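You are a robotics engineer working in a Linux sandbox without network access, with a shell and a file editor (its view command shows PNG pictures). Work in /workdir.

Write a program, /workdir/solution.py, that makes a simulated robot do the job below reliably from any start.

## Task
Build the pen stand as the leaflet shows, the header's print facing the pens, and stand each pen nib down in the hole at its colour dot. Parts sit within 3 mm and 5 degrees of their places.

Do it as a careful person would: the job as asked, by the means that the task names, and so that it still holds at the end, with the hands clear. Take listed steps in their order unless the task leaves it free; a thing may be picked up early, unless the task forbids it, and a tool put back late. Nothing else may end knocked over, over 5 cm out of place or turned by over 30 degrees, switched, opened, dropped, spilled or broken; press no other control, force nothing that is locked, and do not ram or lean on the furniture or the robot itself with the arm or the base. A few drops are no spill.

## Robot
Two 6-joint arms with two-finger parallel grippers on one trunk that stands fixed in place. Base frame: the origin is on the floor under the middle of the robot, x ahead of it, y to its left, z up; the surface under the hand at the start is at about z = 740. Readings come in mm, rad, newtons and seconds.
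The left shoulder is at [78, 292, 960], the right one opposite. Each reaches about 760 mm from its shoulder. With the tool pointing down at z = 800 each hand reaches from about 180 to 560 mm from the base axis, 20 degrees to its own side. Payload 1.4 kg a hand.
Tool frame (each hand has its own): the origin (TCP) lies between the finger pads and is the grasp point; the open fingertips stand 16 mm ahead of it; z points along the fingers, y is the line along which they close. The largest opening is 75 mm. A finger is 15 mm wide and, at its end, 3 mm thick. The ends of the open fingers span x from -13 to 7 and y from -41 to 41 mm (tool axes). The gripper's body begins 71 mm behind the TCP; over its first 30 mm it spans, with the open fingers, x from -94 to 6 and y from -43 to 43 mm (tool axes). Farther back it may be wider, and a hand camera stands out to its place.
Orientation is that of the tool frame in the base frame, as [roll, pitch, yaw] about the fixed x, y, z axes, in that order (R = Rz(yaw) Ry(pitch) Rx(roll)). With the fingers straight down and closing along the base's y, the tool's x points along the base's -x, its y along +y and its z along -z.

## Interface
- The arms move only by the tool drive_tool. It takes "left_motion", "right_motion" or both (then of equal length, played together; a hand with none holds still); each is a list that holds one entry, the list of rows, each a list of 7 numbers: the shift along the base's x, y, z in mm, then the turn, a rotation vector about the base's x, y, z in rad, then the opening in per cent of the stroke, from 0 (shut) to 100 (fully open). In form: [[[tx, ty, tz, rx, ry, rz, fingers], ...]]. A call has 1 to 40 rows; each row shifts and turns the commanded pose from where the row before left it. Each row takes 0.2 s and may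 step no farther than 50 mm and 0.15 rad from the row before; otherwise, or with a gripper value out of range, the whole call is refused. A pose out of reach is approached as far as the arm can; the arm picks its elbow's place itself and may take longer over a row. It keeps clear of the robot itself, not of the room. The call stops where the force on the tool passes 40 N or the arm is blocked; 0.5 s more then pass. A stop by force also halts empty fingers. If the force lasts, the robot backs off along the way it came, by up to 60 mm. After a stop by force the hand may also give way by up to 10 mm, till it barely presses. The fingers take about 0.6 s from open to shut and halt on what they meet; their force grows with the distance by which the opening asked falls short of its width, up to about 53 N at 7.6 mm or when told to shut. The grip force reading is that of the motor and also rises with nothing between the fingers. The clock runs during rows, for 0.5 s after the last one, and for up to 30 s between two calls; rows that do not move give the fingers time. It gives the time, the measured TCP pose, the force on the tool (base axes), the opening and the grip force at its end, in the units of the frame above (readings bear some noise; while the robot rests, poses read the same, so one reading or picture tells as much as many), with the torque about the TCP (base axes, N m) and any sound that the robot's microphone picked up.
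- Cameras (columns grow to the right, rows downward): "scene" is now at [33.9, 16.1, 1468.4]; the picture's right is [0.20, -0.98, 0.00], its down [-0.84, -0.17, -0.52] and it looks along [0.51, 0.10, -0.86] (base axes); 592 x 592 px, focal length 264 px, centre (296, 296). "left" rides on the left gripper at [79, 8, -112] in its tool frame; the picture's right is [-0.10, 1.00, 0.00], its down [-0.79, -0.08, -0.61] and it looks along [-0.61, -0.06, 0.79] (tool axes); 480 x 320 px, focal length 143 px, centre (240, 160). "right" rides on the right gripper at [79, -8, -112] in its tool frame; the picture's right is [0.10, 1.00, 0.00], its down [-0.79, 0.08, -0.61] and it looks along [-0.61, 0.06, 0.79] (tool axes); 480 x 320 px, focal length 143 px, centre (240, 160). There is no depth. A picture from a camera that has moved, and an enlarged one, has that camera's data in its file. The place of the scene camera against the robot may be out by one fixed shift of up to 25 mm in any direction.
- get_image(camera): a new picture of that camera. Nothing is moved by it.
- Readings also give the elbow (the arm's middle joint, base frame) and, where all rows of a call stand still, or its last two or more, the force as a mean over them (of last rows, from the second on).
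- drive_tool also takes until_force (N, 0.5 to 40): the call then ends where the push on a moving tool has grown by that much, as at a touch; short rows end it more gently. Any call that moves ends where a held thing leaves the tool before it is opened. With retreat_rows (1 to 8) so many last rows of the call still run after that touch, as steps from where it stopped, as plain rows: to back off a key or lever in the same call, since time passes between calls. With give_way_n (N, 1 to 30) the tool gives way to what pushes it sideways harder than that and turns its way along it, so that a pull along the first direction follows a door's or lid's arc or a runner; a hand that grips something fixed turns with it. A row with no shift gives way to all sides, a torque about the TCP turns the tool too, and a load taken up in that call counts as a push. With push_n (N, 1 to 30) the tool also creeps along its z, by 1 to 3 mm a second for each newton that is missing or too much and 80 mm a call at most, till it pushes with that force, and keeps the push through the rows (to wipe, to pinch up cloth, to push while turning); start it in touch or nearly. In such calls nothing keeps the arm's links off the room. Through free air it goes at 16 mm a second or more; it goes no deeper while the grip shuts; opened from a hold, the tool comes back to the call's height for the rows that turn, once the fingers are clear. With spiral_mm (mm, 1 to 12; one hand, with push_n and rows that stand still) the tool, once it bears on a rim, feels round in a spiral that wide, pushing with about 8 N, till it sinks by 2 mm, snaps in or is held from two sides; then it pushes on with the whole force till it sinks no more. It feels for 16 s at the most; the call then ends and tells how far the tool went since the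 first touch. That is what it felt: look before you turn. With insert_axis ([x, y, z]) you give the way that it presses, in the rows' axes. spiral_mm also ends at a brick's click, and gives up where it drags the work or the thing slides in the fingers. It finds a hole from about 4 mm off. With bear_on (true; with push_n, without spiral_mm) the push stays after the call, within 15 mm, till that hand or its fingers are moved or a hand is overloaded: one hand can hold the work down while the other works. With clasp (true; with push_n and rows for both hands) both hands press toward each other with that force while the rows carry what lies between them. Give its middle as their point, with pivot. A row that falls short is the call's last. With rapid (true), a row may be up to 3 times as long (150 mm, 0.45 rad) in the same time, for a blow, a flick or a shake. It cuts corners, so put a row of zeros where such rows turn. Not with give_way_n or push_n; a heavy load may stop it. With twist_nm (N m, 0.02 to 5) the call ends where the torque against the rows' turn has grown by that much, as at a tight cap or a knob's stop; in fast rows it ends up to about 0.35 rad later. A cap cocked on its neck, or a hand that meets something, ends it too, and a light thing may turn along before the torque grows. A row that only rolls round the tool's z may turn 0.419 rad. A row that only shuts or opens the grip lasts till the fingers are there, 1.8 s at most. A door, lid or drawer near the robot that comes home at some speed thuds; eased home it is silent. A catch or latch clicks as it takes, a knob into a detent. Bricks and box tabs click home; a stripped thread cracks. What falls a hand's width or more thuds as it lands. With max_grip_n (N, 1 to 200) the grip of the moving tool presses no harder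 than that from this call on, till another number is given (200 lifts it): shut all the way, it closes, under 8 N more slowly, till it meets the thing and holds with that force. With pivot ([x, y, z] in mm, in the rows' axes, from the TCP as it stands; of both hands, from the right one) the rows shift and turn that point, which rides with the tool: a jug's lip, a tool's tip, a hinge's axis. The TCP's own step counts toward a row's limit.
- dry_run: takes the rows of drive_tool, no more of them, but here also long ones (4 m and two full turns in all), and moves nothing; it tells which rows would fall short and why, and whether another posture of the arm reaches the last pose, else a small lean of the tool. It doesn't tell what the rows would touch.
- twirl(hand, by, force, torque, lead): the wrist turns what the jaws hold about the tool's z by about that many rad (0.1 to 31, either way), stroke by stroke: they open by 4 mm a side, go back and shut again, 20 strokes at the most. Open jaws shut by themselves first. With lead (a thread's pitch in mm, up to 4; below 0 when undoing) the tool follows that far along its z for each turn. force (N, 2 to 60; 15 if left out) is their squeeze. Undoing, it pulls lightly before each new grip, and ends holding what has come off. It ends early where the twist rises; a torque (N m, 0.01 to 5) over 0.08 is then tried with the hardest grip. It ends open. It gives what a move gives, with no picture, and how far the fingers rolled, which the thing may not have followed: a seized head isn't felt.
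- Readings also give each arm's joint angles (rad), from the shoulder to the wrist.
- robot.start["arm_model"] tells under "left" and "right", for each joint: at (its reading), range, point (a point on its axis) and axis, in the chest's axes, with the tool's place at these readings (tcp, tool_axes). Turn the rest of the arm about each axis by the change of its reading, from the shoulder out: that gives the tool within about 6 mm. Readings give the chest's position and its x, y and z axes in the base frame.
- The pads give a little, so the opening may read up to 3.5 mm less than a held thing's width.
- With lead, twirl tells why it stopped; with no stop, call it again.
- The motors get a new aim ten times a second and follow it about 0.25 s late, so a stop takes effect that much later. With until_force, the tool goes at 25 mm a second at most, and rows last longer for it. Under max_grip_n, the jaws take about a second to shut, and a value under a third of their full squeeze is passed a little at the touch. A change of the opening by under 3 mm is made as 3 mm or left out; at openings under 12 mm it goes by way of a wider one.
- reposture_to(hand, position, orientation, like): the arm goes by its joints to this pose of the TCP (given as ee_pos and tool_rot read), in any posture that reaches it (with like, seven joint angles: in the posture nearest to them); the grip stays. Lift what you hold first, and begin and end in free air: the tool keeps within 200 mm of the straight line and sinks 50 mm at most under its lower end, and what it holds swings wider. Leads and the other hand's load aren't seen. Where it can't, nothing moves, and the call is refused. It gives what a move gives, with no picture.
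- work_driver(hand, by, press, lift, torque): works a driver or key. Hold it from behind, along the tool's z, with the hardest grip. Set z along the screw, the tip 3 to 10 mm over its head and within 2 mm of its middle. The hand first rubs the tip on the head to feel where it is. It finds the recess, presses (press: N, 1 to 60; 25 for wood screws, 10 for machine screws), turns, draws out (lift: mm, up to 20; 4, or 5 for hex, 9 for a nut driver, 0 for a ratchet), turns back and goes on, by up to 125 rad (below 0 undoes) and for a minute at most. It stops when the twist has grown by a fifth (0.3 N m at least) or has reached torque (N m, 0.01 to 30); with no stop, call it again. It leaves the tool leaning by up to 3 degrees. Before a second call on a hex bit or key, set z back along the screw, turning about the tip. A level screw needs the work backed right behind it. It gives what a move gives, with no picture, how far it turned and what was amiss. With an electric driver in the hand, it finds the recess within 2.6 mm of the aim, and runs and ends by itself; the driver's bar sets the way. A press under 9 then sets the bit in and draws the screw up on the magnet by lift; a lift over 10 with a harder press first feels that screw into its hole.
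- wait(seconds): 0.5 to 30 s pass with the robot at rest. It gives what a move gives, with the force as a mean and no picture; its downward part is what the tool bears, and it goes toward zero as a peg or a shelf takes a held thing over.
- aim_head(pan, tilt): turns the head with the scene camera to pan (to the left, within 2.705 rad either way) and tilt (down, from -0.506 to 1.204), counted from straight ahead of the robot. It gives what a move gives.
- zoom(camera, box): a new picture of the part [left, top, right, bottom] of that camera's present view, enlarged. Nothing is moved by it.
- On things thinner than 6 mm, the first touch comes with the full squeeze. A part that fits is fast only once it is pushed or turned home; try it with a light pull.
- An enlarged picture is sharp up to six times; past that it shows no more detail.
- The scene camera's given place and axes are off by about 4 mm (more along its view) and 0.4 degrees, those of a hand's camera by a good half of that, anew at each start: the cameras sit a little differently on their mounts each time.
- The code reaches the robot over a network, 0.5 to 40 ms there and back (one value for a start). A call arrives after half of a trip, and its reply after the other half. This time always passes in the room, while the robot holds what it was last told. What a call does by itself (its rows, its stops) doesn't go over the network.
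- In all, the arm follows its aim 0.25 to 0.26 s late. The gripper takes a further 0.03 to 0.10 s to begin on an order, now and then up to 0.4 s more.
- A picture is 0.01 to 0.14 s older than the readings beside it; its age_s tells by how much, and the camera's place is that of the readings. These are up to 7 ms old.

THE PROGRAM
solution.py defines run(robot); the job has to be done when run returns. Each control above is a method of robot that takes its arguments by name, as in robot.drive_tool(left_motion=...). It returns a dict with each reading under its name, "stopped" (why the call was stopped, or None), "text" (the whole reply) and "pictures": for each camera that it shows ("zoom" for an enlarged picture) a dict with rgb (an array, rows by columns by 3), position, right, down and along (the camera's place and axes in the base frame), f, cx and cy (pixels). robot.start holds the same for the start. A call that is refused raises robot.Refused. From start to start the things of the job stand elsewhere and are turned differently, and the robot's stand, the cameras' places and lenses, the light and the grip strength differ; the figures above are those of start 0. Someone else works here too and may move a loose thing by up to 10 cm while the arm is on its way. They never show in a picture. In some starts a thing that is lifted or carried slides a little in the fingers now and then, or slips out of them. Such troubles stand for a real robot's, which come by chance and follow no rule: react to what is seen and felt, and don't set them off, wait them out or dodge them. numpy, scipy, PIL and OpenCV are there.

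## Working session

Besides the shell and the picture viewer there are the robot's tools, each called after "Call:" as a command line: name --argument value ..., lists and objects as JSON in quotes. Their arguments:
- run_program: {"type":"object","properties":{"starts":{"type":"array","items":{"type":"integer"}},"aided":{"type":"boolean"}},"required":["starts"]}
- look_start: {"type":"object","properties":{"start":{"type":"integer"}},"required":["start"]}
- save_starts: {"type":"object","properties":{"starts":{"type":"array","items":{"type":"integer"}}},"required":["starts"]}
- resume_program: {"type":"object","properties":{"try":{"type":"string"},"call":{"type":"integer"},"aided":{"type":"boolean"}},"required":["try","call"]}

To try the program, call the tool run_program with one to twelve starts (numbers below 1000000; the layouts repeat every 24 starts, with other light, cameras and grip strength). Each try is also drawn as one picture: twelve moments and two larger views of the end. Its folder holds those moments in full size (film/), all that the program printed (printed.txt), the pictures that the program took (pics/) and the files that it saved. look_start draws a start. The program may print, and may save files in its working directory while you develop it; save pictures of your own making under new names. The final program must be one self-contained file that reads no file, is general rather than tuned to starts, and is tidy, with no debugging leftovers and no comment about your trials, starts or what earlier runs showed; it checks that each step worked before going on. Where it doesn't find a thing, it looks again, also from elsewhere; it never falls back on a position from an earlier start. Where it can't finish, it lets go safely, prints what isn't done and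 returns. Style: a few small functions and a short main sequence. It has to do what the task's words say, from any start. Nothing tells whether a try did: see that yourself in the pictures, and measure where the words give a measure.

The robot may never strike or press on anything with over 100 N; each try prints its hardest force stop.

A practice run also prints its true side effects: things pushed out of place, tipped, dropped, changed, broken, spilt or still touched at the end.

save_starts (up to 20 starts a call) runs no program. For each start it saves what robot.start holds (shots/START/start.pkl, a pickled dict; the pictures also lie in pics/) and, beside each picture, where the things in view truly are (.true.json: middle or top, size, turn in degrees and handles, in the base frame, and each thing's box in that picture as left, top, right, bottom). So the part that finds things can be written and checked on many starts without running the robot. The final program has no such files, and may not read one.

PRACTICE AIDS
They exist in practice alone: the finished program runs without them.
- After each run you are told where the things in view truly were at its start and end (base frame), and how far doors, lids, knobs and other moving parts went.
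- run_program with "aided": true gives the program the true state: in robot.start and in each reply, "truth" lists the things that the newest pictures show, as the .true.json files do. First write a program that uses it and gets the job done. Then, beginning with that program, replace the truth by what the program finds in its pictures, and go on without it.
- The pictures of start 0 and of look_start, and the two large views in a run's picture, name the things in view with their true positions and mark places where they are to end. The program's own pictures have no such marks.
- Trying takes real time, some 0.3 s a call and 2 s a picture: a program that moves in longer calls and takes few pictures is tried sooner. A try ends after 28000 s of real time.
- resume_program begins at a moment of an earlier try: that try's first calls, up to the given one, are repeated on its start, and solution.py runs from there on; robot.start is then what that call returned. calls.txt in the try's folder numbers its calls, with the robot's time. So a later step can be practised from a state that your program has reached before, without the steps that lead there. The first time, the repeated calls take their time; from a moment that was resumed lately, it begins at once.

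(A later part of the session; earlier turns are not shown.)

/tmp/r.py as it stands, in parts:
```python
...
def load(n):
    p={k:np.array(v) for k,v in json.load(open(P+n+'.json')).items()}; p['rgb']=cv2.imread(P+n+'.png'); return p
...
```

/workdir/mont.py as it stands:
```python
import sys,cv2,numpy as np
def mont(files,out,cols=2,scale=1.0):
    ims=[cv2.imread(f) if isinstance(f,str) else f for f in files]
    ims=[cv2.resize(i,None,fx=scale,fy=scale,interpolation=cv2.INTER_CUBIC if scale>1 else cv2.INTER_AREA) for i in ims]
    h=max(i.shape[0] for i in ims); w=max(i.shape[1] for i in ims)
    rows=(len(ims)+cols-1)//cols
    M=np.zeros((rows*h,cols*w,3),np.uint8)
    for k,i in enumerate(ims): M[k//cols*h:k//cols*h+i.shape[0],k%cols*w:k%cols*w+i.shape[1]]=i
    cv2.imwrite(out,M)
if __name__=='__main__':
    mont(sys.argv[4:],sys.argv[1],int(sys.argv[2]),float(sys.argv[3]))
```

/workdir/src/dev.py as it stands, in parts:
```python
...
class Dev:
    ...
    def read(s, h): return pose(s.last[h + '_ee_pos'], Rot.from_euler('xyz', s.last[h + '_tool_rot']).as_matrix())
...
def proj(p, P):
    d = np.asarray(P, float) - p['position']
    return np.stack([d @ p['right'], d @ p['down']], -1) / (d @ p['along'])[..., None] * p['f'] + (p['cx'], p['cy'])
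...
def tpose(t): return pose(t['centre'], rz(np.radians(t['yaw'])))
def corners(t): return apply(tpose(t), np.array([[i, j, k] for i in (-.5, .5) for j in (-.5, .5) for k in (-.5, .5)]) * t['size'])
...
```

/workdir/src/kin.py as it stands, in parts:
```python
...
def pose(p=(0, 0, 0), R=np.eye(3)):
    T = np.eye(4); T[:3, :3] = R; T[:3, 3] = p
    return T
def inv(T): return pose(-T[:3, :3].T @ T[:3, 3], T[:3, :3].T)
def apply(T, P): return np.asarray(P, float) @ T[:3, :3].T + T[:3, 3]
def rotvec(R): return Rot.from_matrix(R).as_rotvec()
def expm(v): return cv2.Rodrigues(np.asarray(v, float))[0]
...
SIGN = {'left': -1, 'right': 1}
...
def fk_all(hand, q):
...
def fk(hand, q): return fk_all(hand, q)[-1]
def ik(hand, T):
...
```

Call:
run_program --starts '[0,22,16,14]' --aided true

```text
start 0: the program ran to its end; ended at 120 s after 151 calls; force stops 0; side effects: none; picture: runs/008_start0/film.png
truly, at the start (base frame, mm): pen stand base middle [452.0, 101.0, 751.0], turned -83.0 degrees; side panel middle [326.0, 426.0, 809.0], turned -6.0 degrees; side panel middle [380.0, 418.0, 809.0], turned 174.0 degrees; header board middle [446.0, 420.0, 871.0], turned -96.0 degrees; step block middle [299.0, 158.0, 763.0], turned -114.0 degrees; three-hole plate middle [345.0, -119.0, 757.0], turned -96.0 degrees; two-hole plate middle [265.0, -111.0, 757.0], turned -96.0 degrees; stick pen middle [522.0, -119.0, 820.0], turned -113.0 degrees; stick pen middle [506.0, -158.0, 820.0], turned -113.0 degrees; stick pen middle [490.0, -196.0, 820.0], turned -113.0 degrees; stick pen middle [473.0, -235.0, 820.0], turned -113.0 degrees; stick pen middle [457.0, -274.0, 820.0], turned -113.0 degrees; slotted block middle [386.0, 427.0, 753.0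], turned -96.0 degrees; plate rest middle [305.0, -115.0, 747.0], turned -96.0 degrees; pen block middle [490.0, -195.0, 760.0], turned -113.0 degrees
truly, at the end (base frame, mm): pen stand base middle [452.0, 101.0, 751.0], turned -83.0 degrees; side panel middle [326.0, 426.0, 809.0], turned -6.0 degrees; side panel middle [380.0, 418.0, 809.0], turned 174.0 degrees; header board middle [446.0, 420.0, 871.0], turned -96.0 degrees; step block middle [299.0, 158.0, 763.0], turned -114.0 degrees; three-hole plate middle [345.0, -119.0, 757.0], turned -96.0 degrees; two-hole plate middle [265.0, -111.0, 757.0], turned -96.0 degrees; stick pen middle [522.0, -119.0, 820.0], turned -113.0 degrees; stick pen middle [506.0, -158.0, 820.0], turned -113.0 degrees; stick pen middle [490.0, -196.0, 820.0], turned -113.0 degrees; stick pen middle [473.0, -235.0, 820.0], turned -113.0 degrees; stick pen middle [457.0, -274.0, 820.0], turned -113.0 degrees; slotted block middle [386.0, 427.0, 753.0], turned -96.0 degrees
time 172.87022709846497 0.6310659050941467

start 22: the program ran to its end; ended at 121 s after 151 calls; force stops 0; side effects: none; picture: runs/008_start22/film.png
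truly, at the start (base frame, mm): pen stand base middle [431.0, 92.0, 751.0], turned -79.0 degrees; side panel middle [352.0, 339.0, 809.0], turned 7.0 degrees; side panel middle [407.0, 344.0, 809.0], turned -173.0 degrees; header board middle [471.0, 360.0, 871.0], turned -83.0 degrees; step block middle [255.0, 71.0, 763.0], turned -30.0 degrees; three-hole plate middle [366.0, -258.0, 757.0], turned -101.0 degrees; two-hole plate middle [288.0, -242.0, 757.0], turned -101.0 degrees; stick pen middle [470.0, -133.0, 820.0], turned -78.0 degrees; stick pen middle [479.0, -174.0, 820.0], turned -78.0 degrees; stick pen middle [488.0, -215.0, 820.0], turned -78.0 degrees; stick pen middle [496.0, -256.0, 820.0], turned -78.0 degrees; stick pen middle [505.0, -297.0, 820.0], turned -78.0 degrees; plate rest middle [327.0, -250.0, 747.0], turned -101.0 degrees; slotted block middle [411.0, 353.0, 753.0], turned -83.0 degrees; pen block middle [487.0, -213.0, 760.0], turned -78.0 degrees; leaflet middle [702.0, 150.0, 873.0], turned -79.0 degrees
truly, at the end (base frame, mm): pen stand base middle [431.0, 92.0, 751.0], turned -79.0 degrees; side panel middle [352.0, 339.0, 809.0], turned 7.0 degrees; side panel middle [407.0, 344.0, 809.0], turned -173.0 degrees; header board middle [471.0, 360.0, 871.0], turned -83.0 degrees; step block middle [255.0, 71.0, 763.0], turned -30.0 degrees; three-hole plate middle [366.0, -258.0, 757.0], turned -101.0 degrees; two-hole plate middle [288.0, -242.0, 757.0], turned -101.0 degrees; stick pen middle [470.0, -133.0, 820.0], turned -78.0 degrees; stick pen middle [479.0, -174.0, 820.0], turned -78.0 degrees; stick pen middle [488.0, -215.0, 820.0], turned -78.0 degrees; stick pen middle [496.0, -256.0, 820.0], turned -78.0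 degrees; stick pen middle [505.0, -297.0, 820.0], turned -78.0 degrees; slotted block middle [411.0, 353.0, 753.0], turned -83.0 degrees; plate rest middle [327.0, -250.0, 747.0], turned -101.0 degrees
time 182.1735863685608 0.6288235458460721

start 16: the program ran to its end; ended at 121 s after 151 calls; force stops 0; side effects: none; picture: runs/008_start16/film.png
truly, at the start (base frame, mm): pen stand base middle [453.0, -60.0, 751.0], turned -103.0 degrees; side panel middle [354.0, 207.0, 809.0], turned 13.0 degrees; side panel middle [408.0, 217.0, 809.0], turned -167.0 degrees; header board middle [469.0, 241.0, 871.0], turned -77.0 degrees; step block middle [268.0, -125.0, 763.0], turned 31.0 degrees; three-hole plate middle [339.0, -319.0, 757.0], turned -84.0 degrees; two-hole plate middle [259.0, -327.0, 757.0], turned -84.0 degrees; stick pen middle [461.0, -311.0, 820.0], turned -95.0 degrees; stick pen middle [457.0, -353.0, 820.0], turned -95.0 degrees; stick pen middle [453.0, -394.0, 820.0], turned -95.0 degrees; stick pen middle [449.0, -436.0, 820.0], turned -95.0 degrees; stick pen middle [445.0, -478.0, 820.0], turned -96.0 degrees; plate rest middle [299.0, -323.0, 747.0], turned -84.0 degrees; slotted block middle [411.0, 227.0, 753.0], turned -77.0 degrees; pen block middle [453.0, -393.0, 760.0], turned -95.0 degrees
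truly, at the end (base frame, mm): pen stand base middle [453.0, -60.0, 751.0], turned -103.0 degrees; side panel middle [354.0, 207.0, 809.0], turned 13.0 degrees; side panel middle [408.0, 217.0, 809.0], turned -167.0 degrees; header board middle [469.0, 241.0, 871.0], turned -77.0 degrees; step block middle [222.0, -136.0, 763.0], turned 41.0 degrees; three-hole plate middle [339.0, -319.0, 757.0], turned -84.0 degrees; two-hole plate middle [259.0, -327.0, 757.0], turned -84.0 degrees; stick pen middle [461.0, -311.0, 820.0], turned -95.0 degrees; stick pen middle [457.0, -353.0, 820.0], turned -95.0 degrees; stick pen middle [453.0, -394.0, 820.0], turned -95.0 degrees; stick pen middle [449.0, -436.0, 820.0], turned -95.0 degrees; stick pen middle [445.0, -478.0, 820.0], turned -96.0 degrees; plate rest middle [299.0, -323.0, 747.0], turned -84.0 degrees; short ruler middle [303.0, 753.0, 842.0], turned 84.0 degrees; long ruler middle [408.0, 737.0, 867.0], turned -96.0 degrees; pen block middle [453.0, -393.0, 760.0], turned -95.0 degrees
time 185.2816619873047 0.6203633167526938

start 14: the program ran to its end; ended at 118 s after 151 calls; force stops 0; side effects: none; picture: runs/008_start14/film.png
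truly, at the start (base frame, mm): pen stand base middle [422.0, -42.0, 751.0], turned 159.0 degrees; side panel middle [319.0, 270.0, 809.0], turned -11.0 degrees; side panel middle [372.0, 257.0, 809.0], turned 169.0 degrees; header board middle [438.0, 253.0, 871.0], turned -101.0 degrees; step block middle [245.0, 71.0, 763.0], turned 70.0 degrees; three-hole plate middle [332.0, -342.0, 757.0], turned -96.0 degrees; two-hole plate middle [253.0, -334.0, 757.0], turned -96.0 degrees; stick pen middle [442.0, -264.0, 820.0], turned -76.0 degrees; stick pen middle [452.0, -305.0, 820.0], turned -76.0 degrees; stick pen middle [462.0, -346.0, 820.0], turned -76.0 degrees; stick pen middle [472.0, -386.0, 820.0], turned -76.0 degrees; stick pen middle [482.0, -427.0, 820.0], turned -76.0 degrees; plate rest middle [293.0, -338.0, 747.0], turned -96.0 degrees; pen block middle [461.0, -344.0, 760.0], turned -76.0 degrees; slotted block middle [379.0, 265.0, 753.0], turned -101.0 degrees
truly, at the end (base frame, mm): pen stand base middle [422.0, -42.0, 751.0], turned 159.0 degrees; side panel middle [319.0, 270.0, 809.0], turned -11.0 degrees; side panel middle [372.0, 257.0, 809.0], turned 169.0 degrees; header board middle [438.0, 253.0, 871.0], turned -101.0 degrees; step block middle [245.0, 71.0, 763.0], turned 70.0 degrees; three-hole plate middle [332.0, -342.0, 757.0], turned -96.0 degrees; two-hole plate middle [253.0, -334.0, 757.0], turned -96.0 degrees; stick pen middle [442.0, -264.0, 820.0], turned -76.0 degrees; stick pen middle [452.0, -305.0, 820.0], turned -76.0 degrees; stick pen middle [462.0, -346.0, 820.0], turned -76.0 degrees; stick pen middle [472.0, -386.0, 820.0], turned -76.0 degrees; stick pen middle [482.0, -427.0, 820.0], turned -76.0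 degrees; plate rest middle [293.0, -338.0, 747.0], turned -96.0 degrees; slotted block middle [379.0, 265.0, 753.0], turned -101.0 degrees; short ruler middle [303.0, 803.0, 842.0], turned 84.0 degrees; pen block middle [461.0, -344.0, 760.0], turned -76.0 degrees
time 171.24218034744263 0.6302276903932745
```

```bash
cd /workdir; ls -l --time-style=full-iso runs/008*/printed.txt; cat runs/008*/printed.txt
```

```text
-rw-r--r-- 1 agent agent 43 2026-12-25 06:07:22.447523519 +0000 runs/008_start0/printed.txt
-rw-r--r-- 1 agent agent 43 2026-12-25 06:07:19.363523389 +0000 runs/008_start14/printed.txt
-rw-r--r-- 1 agent agent 42 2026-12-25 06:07:31.919523919 +0000 runs/008_start16/printed.txt
-rw-r--r-- 1 agent agent 42 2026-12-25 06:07:28.807523788 +0000 runs/008_start22/printed.txt
time 172.87022709846497 0.6310659050941467
time 171.24218034744263 0.6302276903932745
time 185.2816619873047 0.6203633167526938
time 182.1735863685608 0.6288235458460721
```

```bash
cd /workdir; cat > src/vis.py <<'E'

X, Y, Z = np.eye(3)
def unit(v):
    v = np.asarray(v, float)
    return v / np.maximum(np.linalg.norm(v, axis=-1, keepdims=True), 1e-9)

def hull(points):
    """A convex solid: its faces as rows (normal, offset), and its corners."""
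    from scipy.spatial import ConvexHull
    points = np.array(points, float)
    return np.unique(ConvexHull(points).equations.round(5), axis=0), points

def box(xs, ys, zs):
    return hull([(x, y, z) for x in xs for y in ys for z in zs])

def rect(x, y, w, h, z):
    return [(x - w / 2, y - h / 2, z), (x + w / 2, y - h / 2, z), (x + w / 2, y + h / 2, z), (x - w / 2, y + h / 2, z)]

class Shape:
    """Sample points on a thing's edges, and the convex solids that it fills."""
    def __init__(self, *solids):
        self.solids, self.rows = list(solids), np.zeros((0, 17))

    def add(self, p, along, n1, n2, bright=(0, 0, 0), radius=0, tag=0):
        self.rows = np.vstack([self.rows, [*p, *along, *n1, *n2, *bright, radius, tag]])

    def edge(self, a, b, n1, n2, bright=(0, 0, 0), radius=0, step=5, tag=0):
        a, b = np.array(a, float), np.array(b, float)
        n = max(1, round(np.linalg.norm(b - a) / step))
        for t in (np.arange(n) + 0.5) / n:
            self.add(a + t * (b - a), unit(b - a), n1, n2, bright, radius, tag)

    def rim(self, loop, normal, hole=False, bright=1, step=5, tag=0):
        """The border of a face, or of an opening in it; the loop runs anticlockwise about the normal."""
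        for a, b in zip(loop, [*loop[1:], loop[0]]):
            out = unit(np.cross(np.subtract(b, a), normal)) * (-1 if hole else 1)
            self.edge(a, b, normal, normal if hole else out, -out * bright, step=step, tag=tag)

    def circle(self, centre, r, normal, bright=1, tag=0):
        u = unit(np.cross(normal, X + 0.1 * Y))
        for a in np.arange(12) * np.pi / 6:
            out = expm(a * normal) @ u
            self.add(centre + r * out, np.cross(normal, out), normal, normal, out * bright, tag=tag)

    def prism(self, loop, normal, depth, bright=0, step=5, tag=0):
        """A flat outline, drawn out by depth against its normal."""
        top = np.array(loop, float); low = top - depth * normal
        self.rim(top, normal, bright=bright, step=step, tag=tag)
        self.rim(low[::-1], -normal, bright=0, step=step, tag=tag)
        outs = unit(np.cross(np.roll(top, -1, 0) - top, normal))
        for a, b, n1, n2 in zip(top, low, outs, np.roll(outs, 1, 0)):
            self.edge(a, b, n1, n2, step=step, tag=tag)

class Body:
    """A frame, fixed to its parent or to the room, that may have a shape."""
    def __init__(self, local, shape=None, parent=None, name=''):
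        self.local, self.shape, self.parent, self.name = local, shape, parent, name
    @property
    def T(self): return self.local if self.parent is None else self.parent.T @ self.local
    def chain(self): return [self] + (self.parent.chain() if self.parent else [])
    def attach(self, parent):
        self.local, self.parent = (inv(parent.T) @ self.T if parent else self.T), parent

def hidden(eye, points, bodies, own=None):
    """Which points are covered from the eye by the bodies' solids."""
    out = np.zeros(len(points), bool)
    for body in bodies:
        T = inv(body.T); e = apply(T, eye); d = apply(T, points) - e
        end = 1 - 0.3 / np.linalg.norm(d, axis=1)
        for faces, _ in body.shape.solids:
            gap = faces[:, :3] @ e + faces[:, 3] + (0.4 if body is own else -0.8)
            rate = d @ faces[:, :3].T
            t = -gap / np.where(np.abs(rate) < 1e-9, 1e-9, rate)
            out |= np.where(rate < 0, t, 0).max(1).clip(0) < np.minimum(np.where(rate >= 0, t, 9).min(1), end)
    return out

def camera_pose(pic):
    u, _, v = np.linalg.svd(np.stack([pic['right'], pic['down'], pic['along']], 1))
    return pose(pic['position'], u @ v)

class View:
    """A picture and the body of the camera that took it."""
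    def __init__(self, pic, camera):
        self.camera, self.f, self.c = camera, float(pic['f']), np.array([pic['cx'], pic['cy']], float) - 0.5
        self.rgb = np.asarray(pic['rgb'], np.float32)
        self.size = np.array(self.rgb.shape[1::-1])
        self.soft = cv2.GaussianBlur(np.sqrt(self.rgb + 20) * 20, (0, 0), 0.7)
        self._maps = None

    def project(self, P):
        Q = apply(inv(self.camera.T), P)
        return Q[..., :2] / np.maximum(Q[..., 2:], 1) * self.f + self.c

    def sample(self, uv, image=None):
        uv = uv.astype(np.float32)
        return cv2.remap(self.rgb if image is None else image, uv[..., 0], uv[..., 1], cv2.INTER_LINEAR, borderMode=cv2.BORDER_REPLICATE)

    def edge_maps(self):
        """For each of eight directions, the distance to the nearest edge that runs that way."""
        if self._maps is None:
            soft = cv2.GaussianBlur(self.soft, (0, 0), 0.8)
            gx, gy = (cv2.Sobel(soft, cv2.CV_32F, i, 1 - i) for i in (1, 0))
            top = (gx * gx + gy * gy).argmax(2)[..., None]
            gx, gy = (np.take_along_axis(g, top, 2)[..., 0] for g in (gx, gy))
            edges = cv2.Canny(gx.astype(np.int16), gy.astype(np.int16), 14, 26, L2gradient=True) > 0
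            turn = np.arctan2(gy, gx) / np.pi * 8
            self._maps = np.stack([cv2.distanceTransform((~(edges & (np.abs((turn - k + 4) % 8 - 4) < 0.9))).astype(np.uint8), cv2.DIST_L2, 3)
                                   for k in range(8)])
        return self._maps

class Edges:
    """The visible edge samples of one body in one view, and how they move with the free bodies."""
    def __init__(self, view, body, free, scene, border=0, keep=None):
        T, C, rows = body.T, view.camera.T, body.shape.rows
        P = apply(T, rows[:, :3])
        along, n1, n2, bright = (rows[:, i:i + 3] @ T[:3, :3].T for i in (3, 6, 9, 12))
        P = P + rows[:, 15:16] * unit(np.cross(along, P - C[:3, 3]))
        if keep is None:
            back = unit(C[:3, 3] - P); uv = view.project(P)
            keep = (np.maximum((back * n1).sum(1), (back * n2).sum(1)) > 0.08) | (rows[:, 15] != 0)
            keep &= ((P - C[:3, 3]) @ C[:3, 2] > 20) & (uv > 3 - border).all(1) & (uv < view.size - 4 + border).all(1)
            keep &= np.abs((back * along).sum(1)) < 0.97
            keep[keep] = ~hidden(C[:3, 3], P[keep], scene, body)
        self.view, self.body, self.keep, P = view, body, keep, P[keep]
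        self.P, self.uv = P, view.project(P)
        Q = apply(inv(C), P)
        D = (np.eye(3)[:2] - Q[:, :2, None] / Q[:, 2:, None] * Z) * view.f / Q[:, 2:, None] @ C[:3, :3].T
        self.tangent = unit(np.einsum('nij,nj->ni', D, along[keep]))
        self.normal = self.tangent[:, ::-1] * (-1, 1)
        self.sign = np.sign(np.einsum('ni,nij,nj->n', self.normal, D, bright[keep]))
        self.J2 = np.zeros((len(P), 2, 6 * len(free)))
        for k, b in enumerate(free):
            s = (b in body.chain()) - (b in view.camera.chain())
            if s:
                W = b.T
                self.J2[:, :, 6 * k:6 * k + 3] = s * D @ W[:3, :3]
                self.J2[:, :, 6 * k + 3:6 * k + 6] = s * D @ np.cross(W[:3, :3].T, (P - W[:3, 3])[:, None]).transpose(0, 2, 1)
        self.J = np.einsum('ni,nik->nk', self.normal, self.J2)

    def measure(self, reach):
        """The offset in pixels to the likeliest edge in the picture, and how clear that edge is."""
        if not len(self.uv):
            return np.zeros(0), np.zeros(0)
        s = np.arange(-reach - 1.5, reach + 1.6, 0.5)
        line = self.uv[:, None] + s[:, None] * self.normal[:, None]
        profile = sum(self.view.sample(line + t * self.tangent[:, None]) for t in (-2, -1, 0, 1, 2)) / 5
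        slope = (profile[:, 4:] - profile[:, :-4] + profile[:, 3:-1] - profile[:, 1:-3]) / 3
        g, s = np.sqrt((slope ** 2).mean(2)), s[2:-2]
        a, b, c = g[:, :-2], g[:, 1:-1], g[:, 2:]
        at = s[1:-1] + 0.25 * (a - c) / np.minimum(a - 2 * b + c, -1e-6)
        clear = b * b / (b * b + 16) * ((b >= a) & (b > c)) * np.where(slope[:, 1:-1].sum(2) * self.sign[:, None] < 0, 0.1, 1)
        pick = (clear * b ** 0.25 / (1 + (at / (0.5 * reach)) ** 2)).argmax(1)[:, None]
        return np.take_along_axis(at, pick, 1)[:, 0].clip(-reach, reach), np.take_along_axis(clear, pick, 1)[:, 0]

def spread(shift, turn):
    """Square root of a pose's covariance, from its deviations in mm and degrees."""
    return np.diag(np.r_[np.broadcast_to(shift, 3), np.radians(np.broadcast_to(turn, 3))])

class Fit:
    """Moves the free bodies until their edges lie on the edges in the pictures."""
    def __init__(self, free, scene):
        from scipy.linalg import block_diag
        self.free, self.scene, self.S = list(free), scene, block_diag(*free.values())
        self.start = [b.local.copy() for b in free]
        self.z = np.zeros(self.S.shape[1]); self.cov = np.eye(len(self.z)); self.pairs = []

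    def put(self, z):
        self.z = z
        for b, T, d in zip(self.free, self.start, (self.S @ z).reshape(-1, 6)):
            b.local = T @ pose(d[:3], expm(d[3:]))

    def search(self, view, bodies):
        """Coarse to fine random search within the present doubt."""
        sets = [Edges(view, b, self.free, self.scene) for b in bodies]
        uv, normal, J = (np.concatenate([getattr(e, k) for e in sets]) for k in ('uv', 'normal', 'J2'))
        if len(uv) < 6:
            return
        rng = np.random.default_rng(0); some = rng.permutation(len(uv))[:160]
        root = np.linalg.cholesky(self.cov + 1e-12 * np.eye(len(self.z)))
        uv, normal, J = uv[some], normal[some], (J[some] @ self.S @ root).reshape(2 * len(some), -1)
        U, px, V = np.linalg.svd(J / np.sqrt(len(uv)), full_matrices=False)
        U, px, V = U[:, :6] * np.sqrt(len(uv)), px[:6] + 1e-9, V[:6]
        maps, way = view.edge_maps(), np.round(np.arctan2(normal[:, 1], normal[:, 0]) / np.pi * 8).astype(int) % 8
        a = rng.normal(size=(3000, len(px))) * px * 1.3; a[0] = 0
        tol = max(px[0] * 0.5, 2.0)
        while True:
            at = np.rint(uv + (a @ U.T).reshape(len(a), -1, 2)).astype(np.int32).clip(0, view.size - 1)
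            cost = np.minimum(maps[way, at[..., 1], at[..., 0]] / tol, 1).mean(1) + 0.006 * ((a / px) ** 2).sum(1)
            order = np.argsort(cost); best = []
            for i in order[:400]:
                if len(best) < 15 and all(np.linalg.norm(a[i] - b) > 0.5 * tol for b in best):
                    best.append(a[i])
            if tol < 1.6:
                break
            a = np.repeat(best, 100, 0)
            a += rng.normal(size=a.shape) * np.minimum(0.45 * tol, px) * rng.uniform(0.3, 1, (len(a), 1)) * (np.arange(len(a)) % 100 > 0)[:, None]
            tol *= 0.7
        self.put(self.z + root @ V.T @ (best[0] / px))

    def refine(self, reaches=(5, 3, 2, 2)):
        sets = [Edges(v, b, self.free, self.scene) for v, b in self.pairs]
        for reach in reaches:
            sets = [Edges(e.view, e.body, self.free, self.scene, keep=e.keep) for e in sets]
            found = [e.measure(reach) for e in sets]
            d, clear = (np.concatenate(v) for v in zip(*found))
            J, dz = np.concatenate([e.J for e in sets]) @ self.S, np.zeros(len(self.z))
            for _ in range(5):
                w = clear / (1 + ((d - J @ dz) / (0.3 * reach)) ** 2) ** 2 / 1.0
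                self.cov = np.linalg.inv(J.T * w @ J + np.eye(len(dz)))
                dz = self.cov @ (J.T @ (w * d) - self.z)
            self.put(self.z + dz)
        self.sets = sets
        for e, (d, clear) in zip(sets, found):
            e.left, e.clear = d - e.J @ self.S @ dz, clear
            e.hits = (np.abs(e.left) < 1.2) & (clear > 0.25)

    def add(self, view, *bodies):
        self.search(view, bodies)
        self.pairs += [(view, b) for b in bodies]
        self.refine()
        return self

    def support(self, body, view=None):
        """The number of a body's samples that found their edge, and their share."""
        hits = np.concatenate([[]] + [e.hits for e in self.sets if e.body is body and view in (None, e.view)])
        return int(hits.sum()), hits.sum() / max(len(hits), 1)
E
cat > src/dbg.py <<'E'
def draw(view, fit=None, bodies=(), scene=(), s=2):
    im = cv2.resize(view.rgb[..., ::-1].astype(np.uint8), None, fx=s, fy=s, interpolation=cv2.INTER_CUBIC)
    def pt(u): return tuple(int(v) for v in np.round(((u + .5) * s - .5) * 16).clip(-1e5, 1e5))
    for e in (fit.sets if fit else []):
        if e.view is view:
            for u, t, h in zip(e.uv, e.tangent, e.hits):
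                cv2.line(im, pt(u - t), pt(u + t), (0, 255, 0) if h else (0, 0, 255), 1, cv2.LINE_AA, 4)
    for b in bodies:
        e = Edges(view, b, [], scene)
        for u, t in zip(e.uv, e.tangent): cv2.line(im, pt(u - t), pt(u + t), (0, 255, 255), 1, cv2.LINE_AA, 4)
    return im
def draw_solids(im, view, bodies, s=2):
    for b in bodies:
        for _, P in b.shape.solids:
            W = apply(b.T, P)
            if apply(inv(view.camera.T), W)[:, 2].min() < 5: continue
            cv2.polylines(im, [cv2.convexHull((((view.project(W) + .5) * s - .5)).astype(np.int32))], True, (255, 0, 255), 1)
    return im
def p6(T): return np.round(np.r_[T[:3, 3], np.degrees(rotvec(T[:3, :3]))], 2)
np.set_printoptions(suppress=True, linewidth=200, precision=2)
E
cat > /tmp/armfit.py <<'E'
for f in ('kin','dev','vis','dbg'): exec(open(f'/workdir/src/{f}.py').read())
import sys; sys.path.insert(0,'/workdir')
from mont import mont
def base_shape():
    s=Shape(box((-98,98),(-70,70),(0,22)))
    s.prism(rect(0,0,196,140,22),Z,22,bright=1,tag=1)
    for x in (-80,80): s.rim(rect(x,-10,7.6,82.6,22),Z,True,tag=2)
    s.rim(rect(0,56,122.6,5.6,22),Z,True,tag=3); s.rim(rect(0,18,134.6,44.6,22),Z,True,tag=4)
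    for x in (-46,0,46): s.circle(np.array([x,-38,22]),7.1,Z,tag=5)
    return s
BASE=base_shape()
def state_T(st,h): return pose(st[h+'_ee_pos'],Rot.from_euler('xyz',st[h+'_tool_rot']).as_matrix())
if __name__=='__main__':
  out={}
  for st in (0,22,16,14):
    D=pickle.load(open(f'/workdir/runs/008_start{st}/data.pkl','rb'))
    t=[t for t in D[1]['truth'] if 'base' in t['name']][0]
    base=Body(tpose(t)@pose((0,0,-11)),BASE); ims=[]; res=[]
    for d in D:
        if d['tag']!='arm': continue
        h=d['cam']; T=state_T(d['state'],h); tl=Body(T.copy()); cam=Body(inv(T)@camera_pose(d['pic']),parent=tl)
        v=View(d['pic'],cam); t0=time.time()
        f=Fit({tl:spread(8,3)},[base]).add(v,base)
        f=Fit({tl:spread(3,1)},[base]).add(v,base)
        q=np.delete(d['state'][h+'_joint angles'],2)
        if st==0: print(h,q,p6(inv(T)@tl.T),f.support(base)[1].round(2),round(v.f),round(time.time()-t0,2))
        res.append((h,q,T,tl.T.copy(),f.support(base)[1],cam.local,d['cmd'][h]))
        ims.append(draw(v,f,s=1))
    out[st]=res
    if st==0: mont(ims[:32:4]+ims[34::9],'/tmp/a.png',3)
  pickle.dump(out,open('/tmp/arm.pkl','wb'))
E
python3 /tmp/armfit.py | head -36
```

```text
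left [ 0.43  0.43  1.78  0.6   1.26 -1.93] [ 6.6  -5.28  1.97  3.   -0.92  2.76] 0.89 252 0.11
left [ 0.43  0.48  1.74  0.9   1.31 -1.  ] [ 8.89  3.69 -2.28  2.19  1.6   2.81] 0.77 277 0.1
left [ 0.73  0.22  1.94  0.89  1.73 -0.85] [12.11  3.44  1.54  2.24  1.8   3.73] 0.85 281 0.1
left [ 0.87  0.1   2.11  0.83  1.91 -0.84] [12.72  3.13  3.84  2.34  1.51  4.17] 0.81 286 0.09
left [ 0.86  0.1   2.11  0.82  1.91 -0.84] [11.53  2.65  2.71  2.08  1.65  4.46] 0.82 286 0.11
left [ 0.87  0.1   2.11  0.82  1.91 -0.84] [13.16  3.36  3.37  2.08  1.69  4.24] 0.82 285 0.1
left [ 0.87  0.09  2.13  0.82  1.91 -0.84] [11.77  2.53  2.93  2.1   1.67  4.44] 0.81 287 0.09
left [ 0.87  0.09  2.12  0.82  1.91 -0.84] [12.96  3.4   3.33  2.08  1.69  4.26] 0.83 286 0.11
left [ 1.07  0.59  1.93  0.57  2.31 -0.19] [11.22  6.82  7.37  0.23  1.84  5.32] 0.85 250 0.09
left [0.33 0.8  0.96 1.36 1.48 0.18] [ 2.02  4.6  -0.66 -0.58  1.99  3.28] 0.9 285 0.1
left [0.59 0.45 1.8  0.67 1.94 0.41] [ 5.53  8.38  2.49 -1.03  2.61  4.54] 0.83 282 0.1
left [0.64 0.55 1.39 1.12 1.59 0.46] [ 1.78  9.8   0.12 -1.67  2.17  3.34] 0.86 333 0.1
left [0.58 0.81 0.96 1.39 1.59 0.62] [ 0.97  6.3   0.7  -1.98  1.69  3.47] 0.82 354 0.11
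left [0.35 0.44 1.85 0.63 1.56 0.87] [ 2.27  6.37  1.02 -2.57  1.58  3.69] 0.85 267 0.1
left [1.02 0.56 1.42 1.42 2.15 1.66] [-2.37  6.31  6.47 -2.12 -0.63  4.65] 0.82 486 0.11
left [1.02 0.57 1.42 1.42 2.16 1.66] [-2.03  7.17  6.98 -1.6  -0.92  4.63] 0.86 482 0.11
left [1.02 0.57 1.42 1.42 2.16 1.66] [-2.47  5.78  6.16 -2.06 -0.76  4.5 ] 0.8 484 0.11
left [1.02 0.56 1.44 1.42 2.16 1.66] [-1.55  6.45  6.66 -1.77 -0.88  4.69] 0.85 484 0.11
left [1.02 0.56 1.43 1.42 2.16 1.66] [-3.25  6.89  7.71 -1.77 -0.86  4.54] 0.86 485 0.11
left [0.61 0.39 2.01 0.66 1.84 1.92] [-3.66  4.32  4.81 -2.33 -1.46  4.36] 0.84 229 0.1
left [0.1  0.62 1.33 1.14 1.16 0.99] [ 0.46  0.65 -0.84 -2.05  0.98  2.4 ] 0.94 260 0.09
left [0.66 0.89 0.98 1.15 1.94 0.82] [ 2.92  8.36  3.39 -1.87  1.56  4.41] 0.84 296 0.11
left [0.36 0.84 0.96 1.2  1.42 0.53] [ 2.11  6.88  0.36 -1.85  2.34  2.85] 0.82 300 0.1
left [ 0.48 -0.16  2.21  0.69  1.54  0.42] [ 4.92  9.54  1.17 -1.22  2.51  3.17] 0.92 461 0.11
left [0.5  0.27 1.82 0.81 1.8  0.27] [ 4.69  7.17  0.88 -0.68  2.5   3.9 ] 0.88 318 0.1
left [ 1.    0.41  1.65  1.1   2.   -0.02] [ 8.21  9.36  3.72 -0.07  2.35  4.27] 0.88 318 0.11
left [ 1.    0.42  1.64  1.09  2.   -0.03] [ 8.41  7.89  3.64 -0.14  2.27  4.57] 0.88 314 0.1
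left [ 1.    0.42  1.64  1.1   2.   -0.03] [ 8.78  9.16  4.41 -0.11  2.32  4.4 ] 0.88 315 0.1
left [ 1.    0.41  1.66  1.09  2.   -0.03] [ 8.61  8.16  3.39 -0.04  2.45  4.59] 0.86 320 0.09
left [ 1.    0.42  1.65  1.1   2.   -0.03] [ 8.54  9.31  3.73 -0.07  2.38  4.39] 0.88 318 0.09
left [ 0.57  0.69  1.18  1.29  1.8  -0.62] [6.78 4.42 0.72 0.99 1.67 3.78] 0.89 318 0.09
left [ 0.54  0.46  1.59  1.29  1.3  -0.83] [ 7.83  6.19 -4.31  1.51  2.17  2.55] 0.78 277 0.1
left [ 0.63  0.73  1.18  1.24  1.83 -0.97] [7.91 2.67 1.53 1.77 1.34 3.78] 0.89 277 0.08
left [ 1.11  0.58  1.65  1.43  2.17 -1.24] [9.67 2.33 5.46 2.17 1.04 4.06] 0.9 292 0.12
right [ 1.08  1.03  0.67  1.35  1.93 -1.31] [-4.28 -4.43  4.26  1.3   2.74  0.05] 0.97 250 0.09
right [ 1.11  0.63  1.38  1.2   1.87 -1.03] [-7.98 -5.11  4.05  2.15  2.81 -0.07] 0.9 258 0.1
```

View /tmp/a.png

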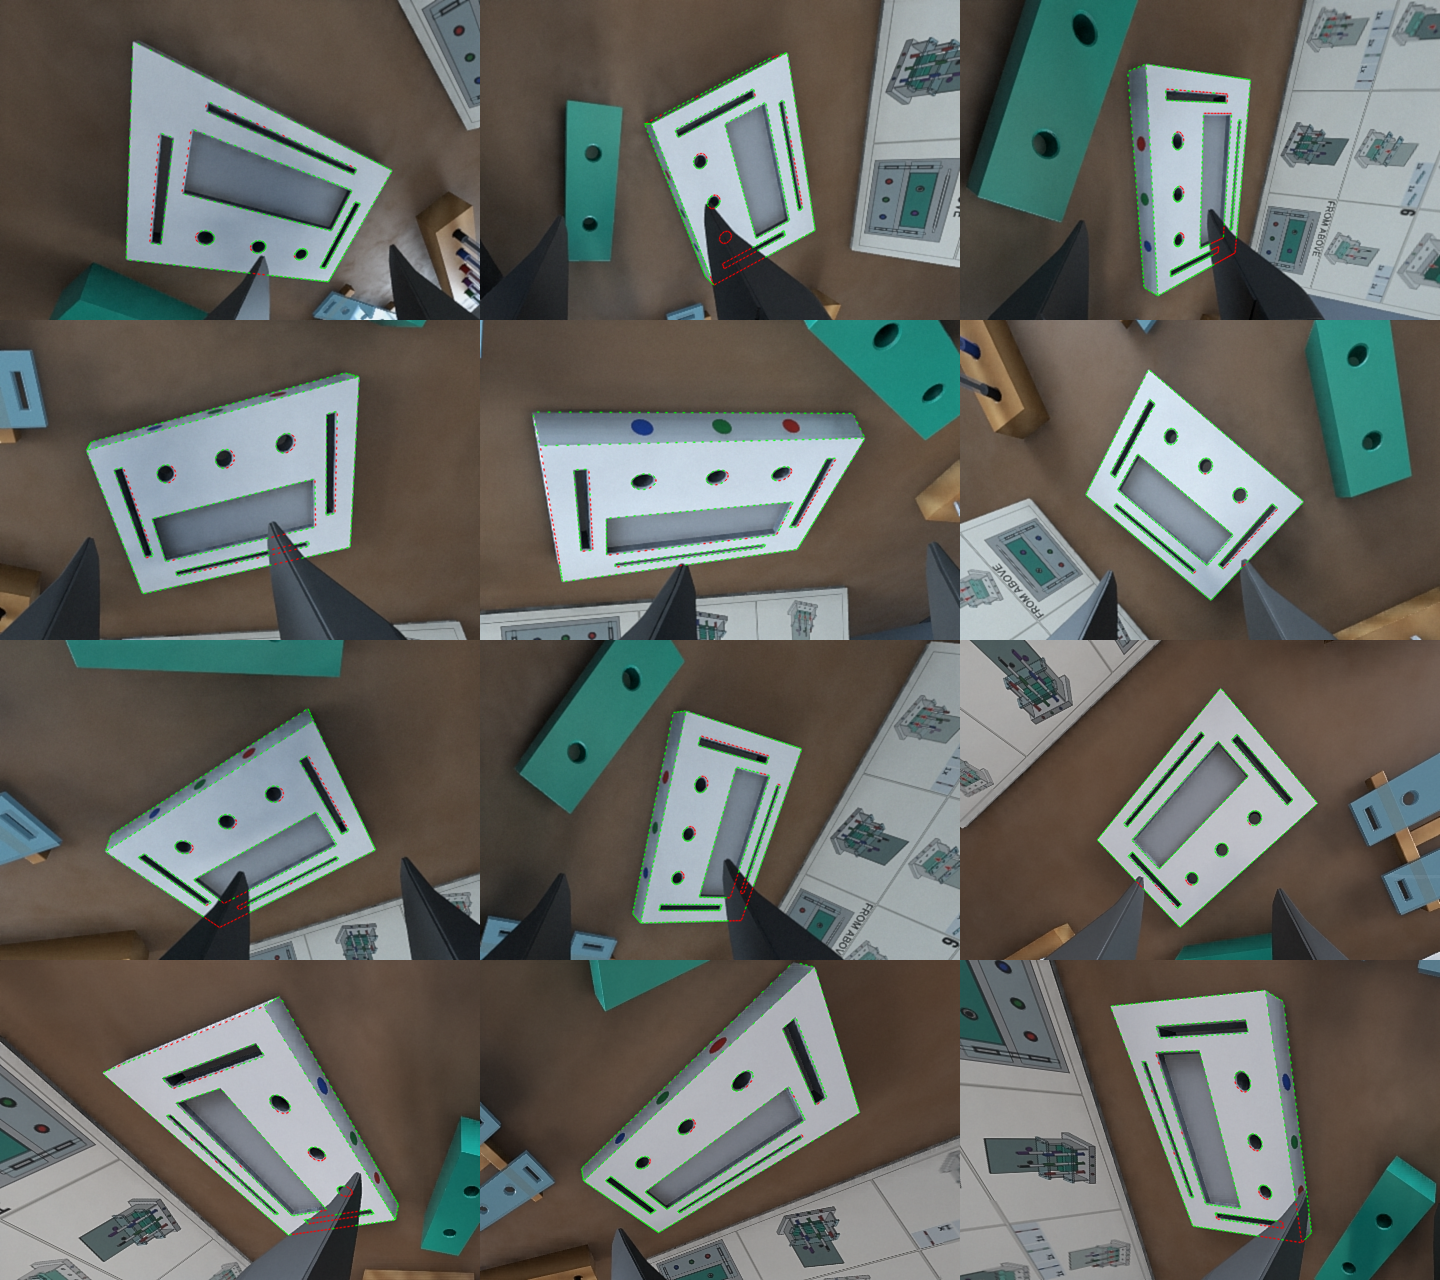

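```bash
cd /workdir; cat > /tmp/am.py <<'E'
for f in ('kin','dev','vis','dbg'): exec(open(f'/workdir/src/{f}.py').read())
from scipy.optimize import least_squares
A=pickle.load(open('/tmp/arm.pkl','rb'))
def grav(h,q):
    F=fk_all(h,q); s=SIGN[h]
    ms=[(1,1.4,(0,0,130)),(2,1.0,(-55,0,120)),(3,0.45,(20,0,50)),(4,0.4,(0,0,30)),(5,0.7,(0,0,80))]
    ax=[F[0][:3,2]*s,F[1][:3,1],F[2][:3,1],F[3][:3,1],F[4][:3,0]*s,F[5][:3,2]*s]
    return np.array([sum(np.cross(apply(F[i],c)-F[j][:3,3],(0,0,-9.81e-3*m))@ax[j] for i,m,c in ms if i>=j) for j in range(6)])
def e6(p): return pose(p[:3],expm(np.radians(p[3:6])))
for st in A:
  for h in SIGN:
    R=[r for r in A[st] if r[0]==h and r[4]>.65]
    Q=np.array([ik(h,r[2]) for r in R]); G=np.array([grav(h,q) for q in Q]); 
    lag=np.array([ik(h,r[6]) for r in R])-Q
    dirn=np.sign(np.diff(Q,axis=0,prepend=Q[:1]))
    def model(p,k):
        out=[]
        for r,q,g,dn in zip(R,Q,G,dirn):
            dq=p[12:18]+(p[18:24]*g if 'g' in k else 0)+(p[24:30]*dn if 'b' in k else 0)+(p[30:36]*(q-Q.mean(0)) if 's' in k else 0)+(p[36:42]*np.tanh(g/.05) if 't' in k else 0)
            T=pose((450,0,750))@e6(p[:6])@pose((-450,0,-750))@fk(h,q+np.radians(dq))@e6(p[6:12])
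            out.append(p6(inv(T)@r[3]) if 0 else np.r_[apply(inv(T),r[3][:3,3]),np.degrees(rotvec(T[:3,:3].T@r[3][:3,:3]))])
        return np.array(out)
    sig=np.r_[.5,.5,.2,.05,.05,.4, 2,2,2,.25,.25,.25,[3]*6,[1]*6,[.5]*6,[2]*6,[.5]*6]
    for k in ('','g','gb','gs','gsb'):
        r=least_squares(lambda p:np.r_[(model(p,k)/[.6,.6,.6,.15,.15,.15]).ravel(),p/sig],np.zeros(42))
        print(st,h,k.ljust(4),model(r.x,k).std(0),end='')
        if k=='gsb': print('\n    off',r.x[12:18],'g',r.x[18:24],'\n    b',r.x[24:30],'s',r.x[30:36],'mount',r.x[6:12])
        else: print()
print(G.mean(0),G.std(0))
E
python3 /tmp/am.py
```

```text
0 left      [0.81 0.86 0.99 0.24 0.21 0.2 ]
0 left g    [0.75 0.79 0.78 0.19 0.2  0.16]
0 left gb   [0.66 0.71 0.84 0.17 0.2  0.12]
0 left gs   [0.66 0.71 0.69 0.18 0.21 0.16]
0 left gsb  [0.57 0.64 0.73 0.16 0.21 0.14]
    off [-0.74  4.68 -1.47  2.24  0.27 -2.64] g [-0.   -0.41  0.16  0.27  1.32 -0.  ] 
    b [-0.08 -0.04 -0.01 -0.01 -0.05 -0.06] s [-0.46  2.53 -0.   -0.35  0.77 -0.02] mount [ 2.8  -0.78 -2.22  0.02 -0.2   0.03]
0 right      [0.84 0.89 1.03 0.15 0.13 0.21]
0 right g    [0.86 0.83 0.87 0.12 0.15 0.2 ]
0 right gb   [0.8  0.55 0.69 0.1  0.12 0.14]
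0 right gs   [0.84 0.72 0.71 0.12 0.14 0.2 ]
0 right gsb  [0.81 0.5  0.61 0.1  0.12 0.14]
    off [ 1.08 -0.31  0.9  -1.04  2.93  0.02] g [-0.    0.05 -0.12  0.44 -0.16  0.  ] 
    b [-0.1  -0.03  0.03 -0.01 -0.03 -0.11] s [-0.49  0.29  0.32  0.26 -0.32  0.06] mount [-2.46 -1.2   4.8  -0.03  0.02  0.01]
22 left      [1.02 0.98 0.88 0.2  0.17 0.16]
22 left g    [0.86 0.89 0.79 0.17 0.18 0.16]
22 left gb   [0.64 0.89 0.77 0.15 0.16 0.11]
22 left gs   [0.74 0.69 0.75 0.16 0.18 0.21]
22 left gsb  [0.55 0.67 0.73 0.15 0.16 0.18]
    off [-0.18  3.37 -3.94  4.73  2.06 -3.13] g [-0.   -0.15  0.3  -0.11  0.41 -0.  ] 
    b [-0.09 -0.02  0.05  0.03 -0.03  0.02] s [-0.85  0.74  0.27 -0.43  0.29  0.12] mount [-4.62  1.26  3.62 -0.3   0.15  0.01]
22 right      [0.86 0.7  1.09 0.13 0.11 0.19]
22 right g    [0.78 0.73 0.94 0.12 0.11 0.17]
22 right gb   [0.61 0.54 0.9  0.11 0.09 0.13]
22 right gs   [0.68 0.64 0.71 0.11 0.09 0.19]
22 right gsb  [0.57 0.53 0.73 0.1  0.08 0.16]
    off [ 0.54  0.52  1.44 -0.85  2.18 -0.96] g [-0.   -0.03 -0.19  0.61  0.65  0.  ] 
    b [-0.09 -0.   -0.   -0.02 -0.03 -0.02] s [-0.6   0.93  0.43  0.28  0.21  0.07] mount [ 1.64  0.11 -2.09 -0.15  0.04 -0.01]
16 left      [1.28 1.15 1.44 0.25 0.24 0.24]
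16 left g    [1.28 1.11 1.22 0.19 0.25 0.23]
16 left gb   [1.23 0.99 1.14 0.18 0.23 0.19]
16 left gs   [1.25 1.03 1.12 0.2  0.26 0.23]
16 left gsb  [1.14 0.95 1.08 0.18 0.23 0.2 ]
    off [-0.1   1.67  4.02 -2.73 -1.58  0.5 ] g [-0.   -0.17 -0.5   1.56  0.63  0.  ] 
    b [-0.08 -0.14 -0.12 -0.14 -0.06 -0.05] s [-0.27  0.8  -0.36  1.21 -0.17  0.  ] mount [-1.21 -1.25 -4.46 -0.13 -0.08  0.01]
16 right      [1.05 0.76 0.8  0.26 0.15 0.22]
16 right g    [0.9  0.75 0.73 0.21 0.13 0.2 ]
16 right gb   [0.55 0.65 0.68 0.19 0.11 0.16]
16 right gs   [0.85 0.69 0.67 0.19 0.11 0.2 ]
16 right gsb  [0.57 0.61 0.66 0.18 0.1  0.15]
    off [-0.4  -2.2   2.98 -0.44 -0.22  0.83] g [-0.    0.24 -0.44  0.61 -0.64  0.  ] 
    b [-0.15 -0.01 -0.04 -0.07 -0.03 -0.06] s [-0.28 -1.59 -0.14 -0.11 -0.56  0.03] mount [-1.25 -1.74  2.91  0.22  0.15  0.03]
14 left      [2.16 1.54 2.65 0.46 0.5  0.18]
14 left g    [1.78 1.39 2.55 0.43 0.45 0.16]
14 left gb   [1.71 1.26 2.56 0.4  0.47 0.13]
14 left gs   [1.84 1.31 2.3  0.33 0.34 0.16]
14 left gsb  [1.78 1.22 2.27 0.32 0.35 0.12]
    off [-2.52  0.95  4.17  5.07 -1.81 -3.64] g [ 0.    0.06 -1.22  3.18  1.22  0.  ] 
    b [-0.09 -0.01  0.07  0.01 -0.12 -0.04] s [ 0.03 -0.79 -1.42  0.74  1.25 -0.05] mount [ 2.12 -0.06  4.65  0.    0.14  0.03]
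14 right      [0.74 0.79 0.72 0.2  0.12 0.18]
14 right g    [0.73 0.77 0.54 0.19 0.11 0.16]
14 right gb   [0.56 0.63 0.48 0.17 0.11 0.12]
14 right gs   [0.68 0.68 0.54 0.19 0.11 0.14]
14 right gsb  [0.52 0.58 0.5  0.17 0.11 0.11]
    off [ 0.26  0.28  1.09 -0.78  0.41 -1.24] g [ 0.   -0.06 -0.14  0.5   0.25  0.  ] 
    b [-0.11 -0.03  0.01  0.   -0.05 -0.03] s [-0.2   0.29 -0.36 -0.3  -0.13  0.01] mount [ 0.97 -1.25 -2.02  0.16 -0.16  0.01]
[ 0.    8.38  4.96  0.17 -0.04 -0.  ] [0.   1.56 0.28 0.25 0.14 0.  ]
```

```bash
cd /workdir; cat > /tmp/lag.py <<'E'
exec(open('/tmp/am.py').read().split('def e6')[0])
for st in A:
  for h in SIGN:
    R=[r for r in A[st] if r[0]==h]
    Q=np.array([ik(h,r[2]) for r in R]); C=np.array([ik(h,r[6]) for r in R]); G=np.array([grav(h,q) for q in Q])
    lag=np.degrees(C-Q); dq=np.degrees(np.diff(C,axis=0,prepend=C[:1]))
    out=[]
    for j in range(6):
        m=abs(dq[:,j])>2; X_=np.c_[np.sign(dq[m,j]),np.ones(m.sum())]; c=np.linalg.lstsq(X_,lag[m,j],rcond=None)[0]
        out.append('%5.2f %5.2f (%.2f)'%(*c,(lag[m,j]-X_@c).std()))
    print(st,h[0],' | '.join(out))
R=[r for r in A[0] if r[0]=='right']; h='right'
Q=np.array([ik(h,r[2]) for r in R]); C=np.array([ik(h,r[6]) for r in R])
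print(np.c_[np.degrees(np.diff(C,axis=0)),np.degrees(C-Q)[1:]][:19])
E
python3 /tmp/lag.py
```

```text
0 l  0.09 -0.01 (0.14) |  0.33 -0.02 (0.15) |  0.18  0.05 (0.21) |  0.23  0.07 (0.26) |  0.28 -0.03 (0.11) |  0.25 -0.01 (0.13)
0 r  0.07 -0.05 (0.07) |  0.54  0.09 (0.16) |  0.44 -0.26 (0.34) |  0.27  0.15 (0.27) |  0.30 -0.04 (0.20) |  0.20 -0.11 (0.14)
22 l  0.08  0.01 (0.10) |  0.38 -0.06 (0.19) |  0.33  0.04 (0.30) |  0.43  0.04 (0.21) |  0.29 -0.03 (0.13) |  0.24  0.03 (0.19)
22 r  0.14 -0.00 (0.13) |  0.40  0.00 (0.37) |  0.18 -0.06 (0.45) |  0.14  0.12 (0.32) |  0.22  0.04 (0.14) |  0.15 -0.09 (0.18)
16 l  0.07  0.00 (0.13) |  0.36 -0.17 (0.35) |  0.14  0.18 (0.52) |  0.13 -0.01 (0.38) |  0.15 -0.02 (0.18) |  0.13  0.02 (0.12)
16 r  0.10 -0.06 (0.21) |  0.48  0.04 (0.41) |  0.21 -0.13 (0.71) |  0.22  0.13 (0.45) |  0.19 -0.00 (0.15) |  0.18 -0.05 (0.23)
14 l  0.01  0.04 (0.11) |  0.29 -0.06 (0.30) |  0.05  0.04 (0.45) |  0.21  0.08 (0.52) |  0.24 -0.02 (0.13) |  0.23 -0.04 (0.16)
14 r  0.14  0.04 (0.15) |  0.44 -0.03 (0.23) |  0.19  0.11 (0.28) |  0.04 -0.05 (0.26) |  0.21 -0.02 (0.13) |  0.15 -0.08 (0.18)
[[  2.1  -23.5   41.18  -9.32  -3.77  16.75   0.08  -0.18  -0.42   0.22  -0.24   0.15]
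 [-10.92  39.27 -61.4    5.08  -5.19  19.47  -0.11   0.91  -1.45   0.95  -0.19   0.03]
 [  2.51 -42.02  68.27 -33.12  -5.62   2.54  -0.02  -0.48   0.31  -0.13  -0.5   -0.15]
 [ -0.43   0.5   -0.79   0.25  -0.15  -0.41  -0.05  -0.18  -0.34   0.02  -0.45  -0.41]
 [  0.43  -0.5    0.79  -0.25   0.15   0.41   0.02  -0.48   0.1   -0.18  -0.4   -0.1 ]
 [  0.3    0.74  -1.19   0.48   0.11   0.28   0.1    0.16  -0.47   0.07  -0.26   0.03]
 [ -0.3   -0.74   1.19  -0.48  -0.11  -0.28  -0.06  -0.48   0.04  -0.13  -0.39  -0.29]
 [ 19.33   4.38   7.6   -7.07  35.25   6.83   0.01   0.41   0.02  -0.07   0.35   0.12]
 [-18.84   0.97 -13.07  16.3  -47.21  11.78  -0.18   0.3   -0.29   0.17  -0.53  -0.01]
 [-10.79   4.2  -13.38   4.36   3.02  37.58  -0.03   0.54  -0.55   0.34   0.42   0.29]
 [ -5.85  12.48 -31.06  21.73   5.76   4.48  -0.     0.79  -1.08   0.5    0.03   0.02]
 [ 16.96  10.56  -4.06  -4.7   -1.97  14.06   0.09   0.84  -0.83   0.14  -0.16   0.18]
 [-10.73 -27.08  45.88 -22.7    1.16  49.    -0.1   -0.49   0.46  -0.48   0.14   0.1 ]
 [  5.14  -9.16   3.66  22.55  10.73  15.07   0.13  -0.66   0.78  -0.19   0.53   0.13]
 [ -0.44   0.57  -0.86   0.19   0.01  -0.45  -0.06  -0.21   0.2   -0.08   0.52  -0.17]
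 [  0.44  -0.57   0.86  -0.19  -0.01   0.45   0.14  -0.55   0.49  -0.13   0.55   0.12]
 [  0.36   0.76  -1.15   0.48  -0.01   0.37   0.17   0.21  -0.44   0.26   0.51   0.08]
 [ -0.36  -0.76   1.15  -0.48   0.01  -0.37   0.05  -0.46   0.28  -0.22   0.47  -0.24]
 [  4.56  -0.26   3.26  -2.37   2.02   5.89   0.04  -0.35   0.17  -0.27   0.57   0.05]]
```

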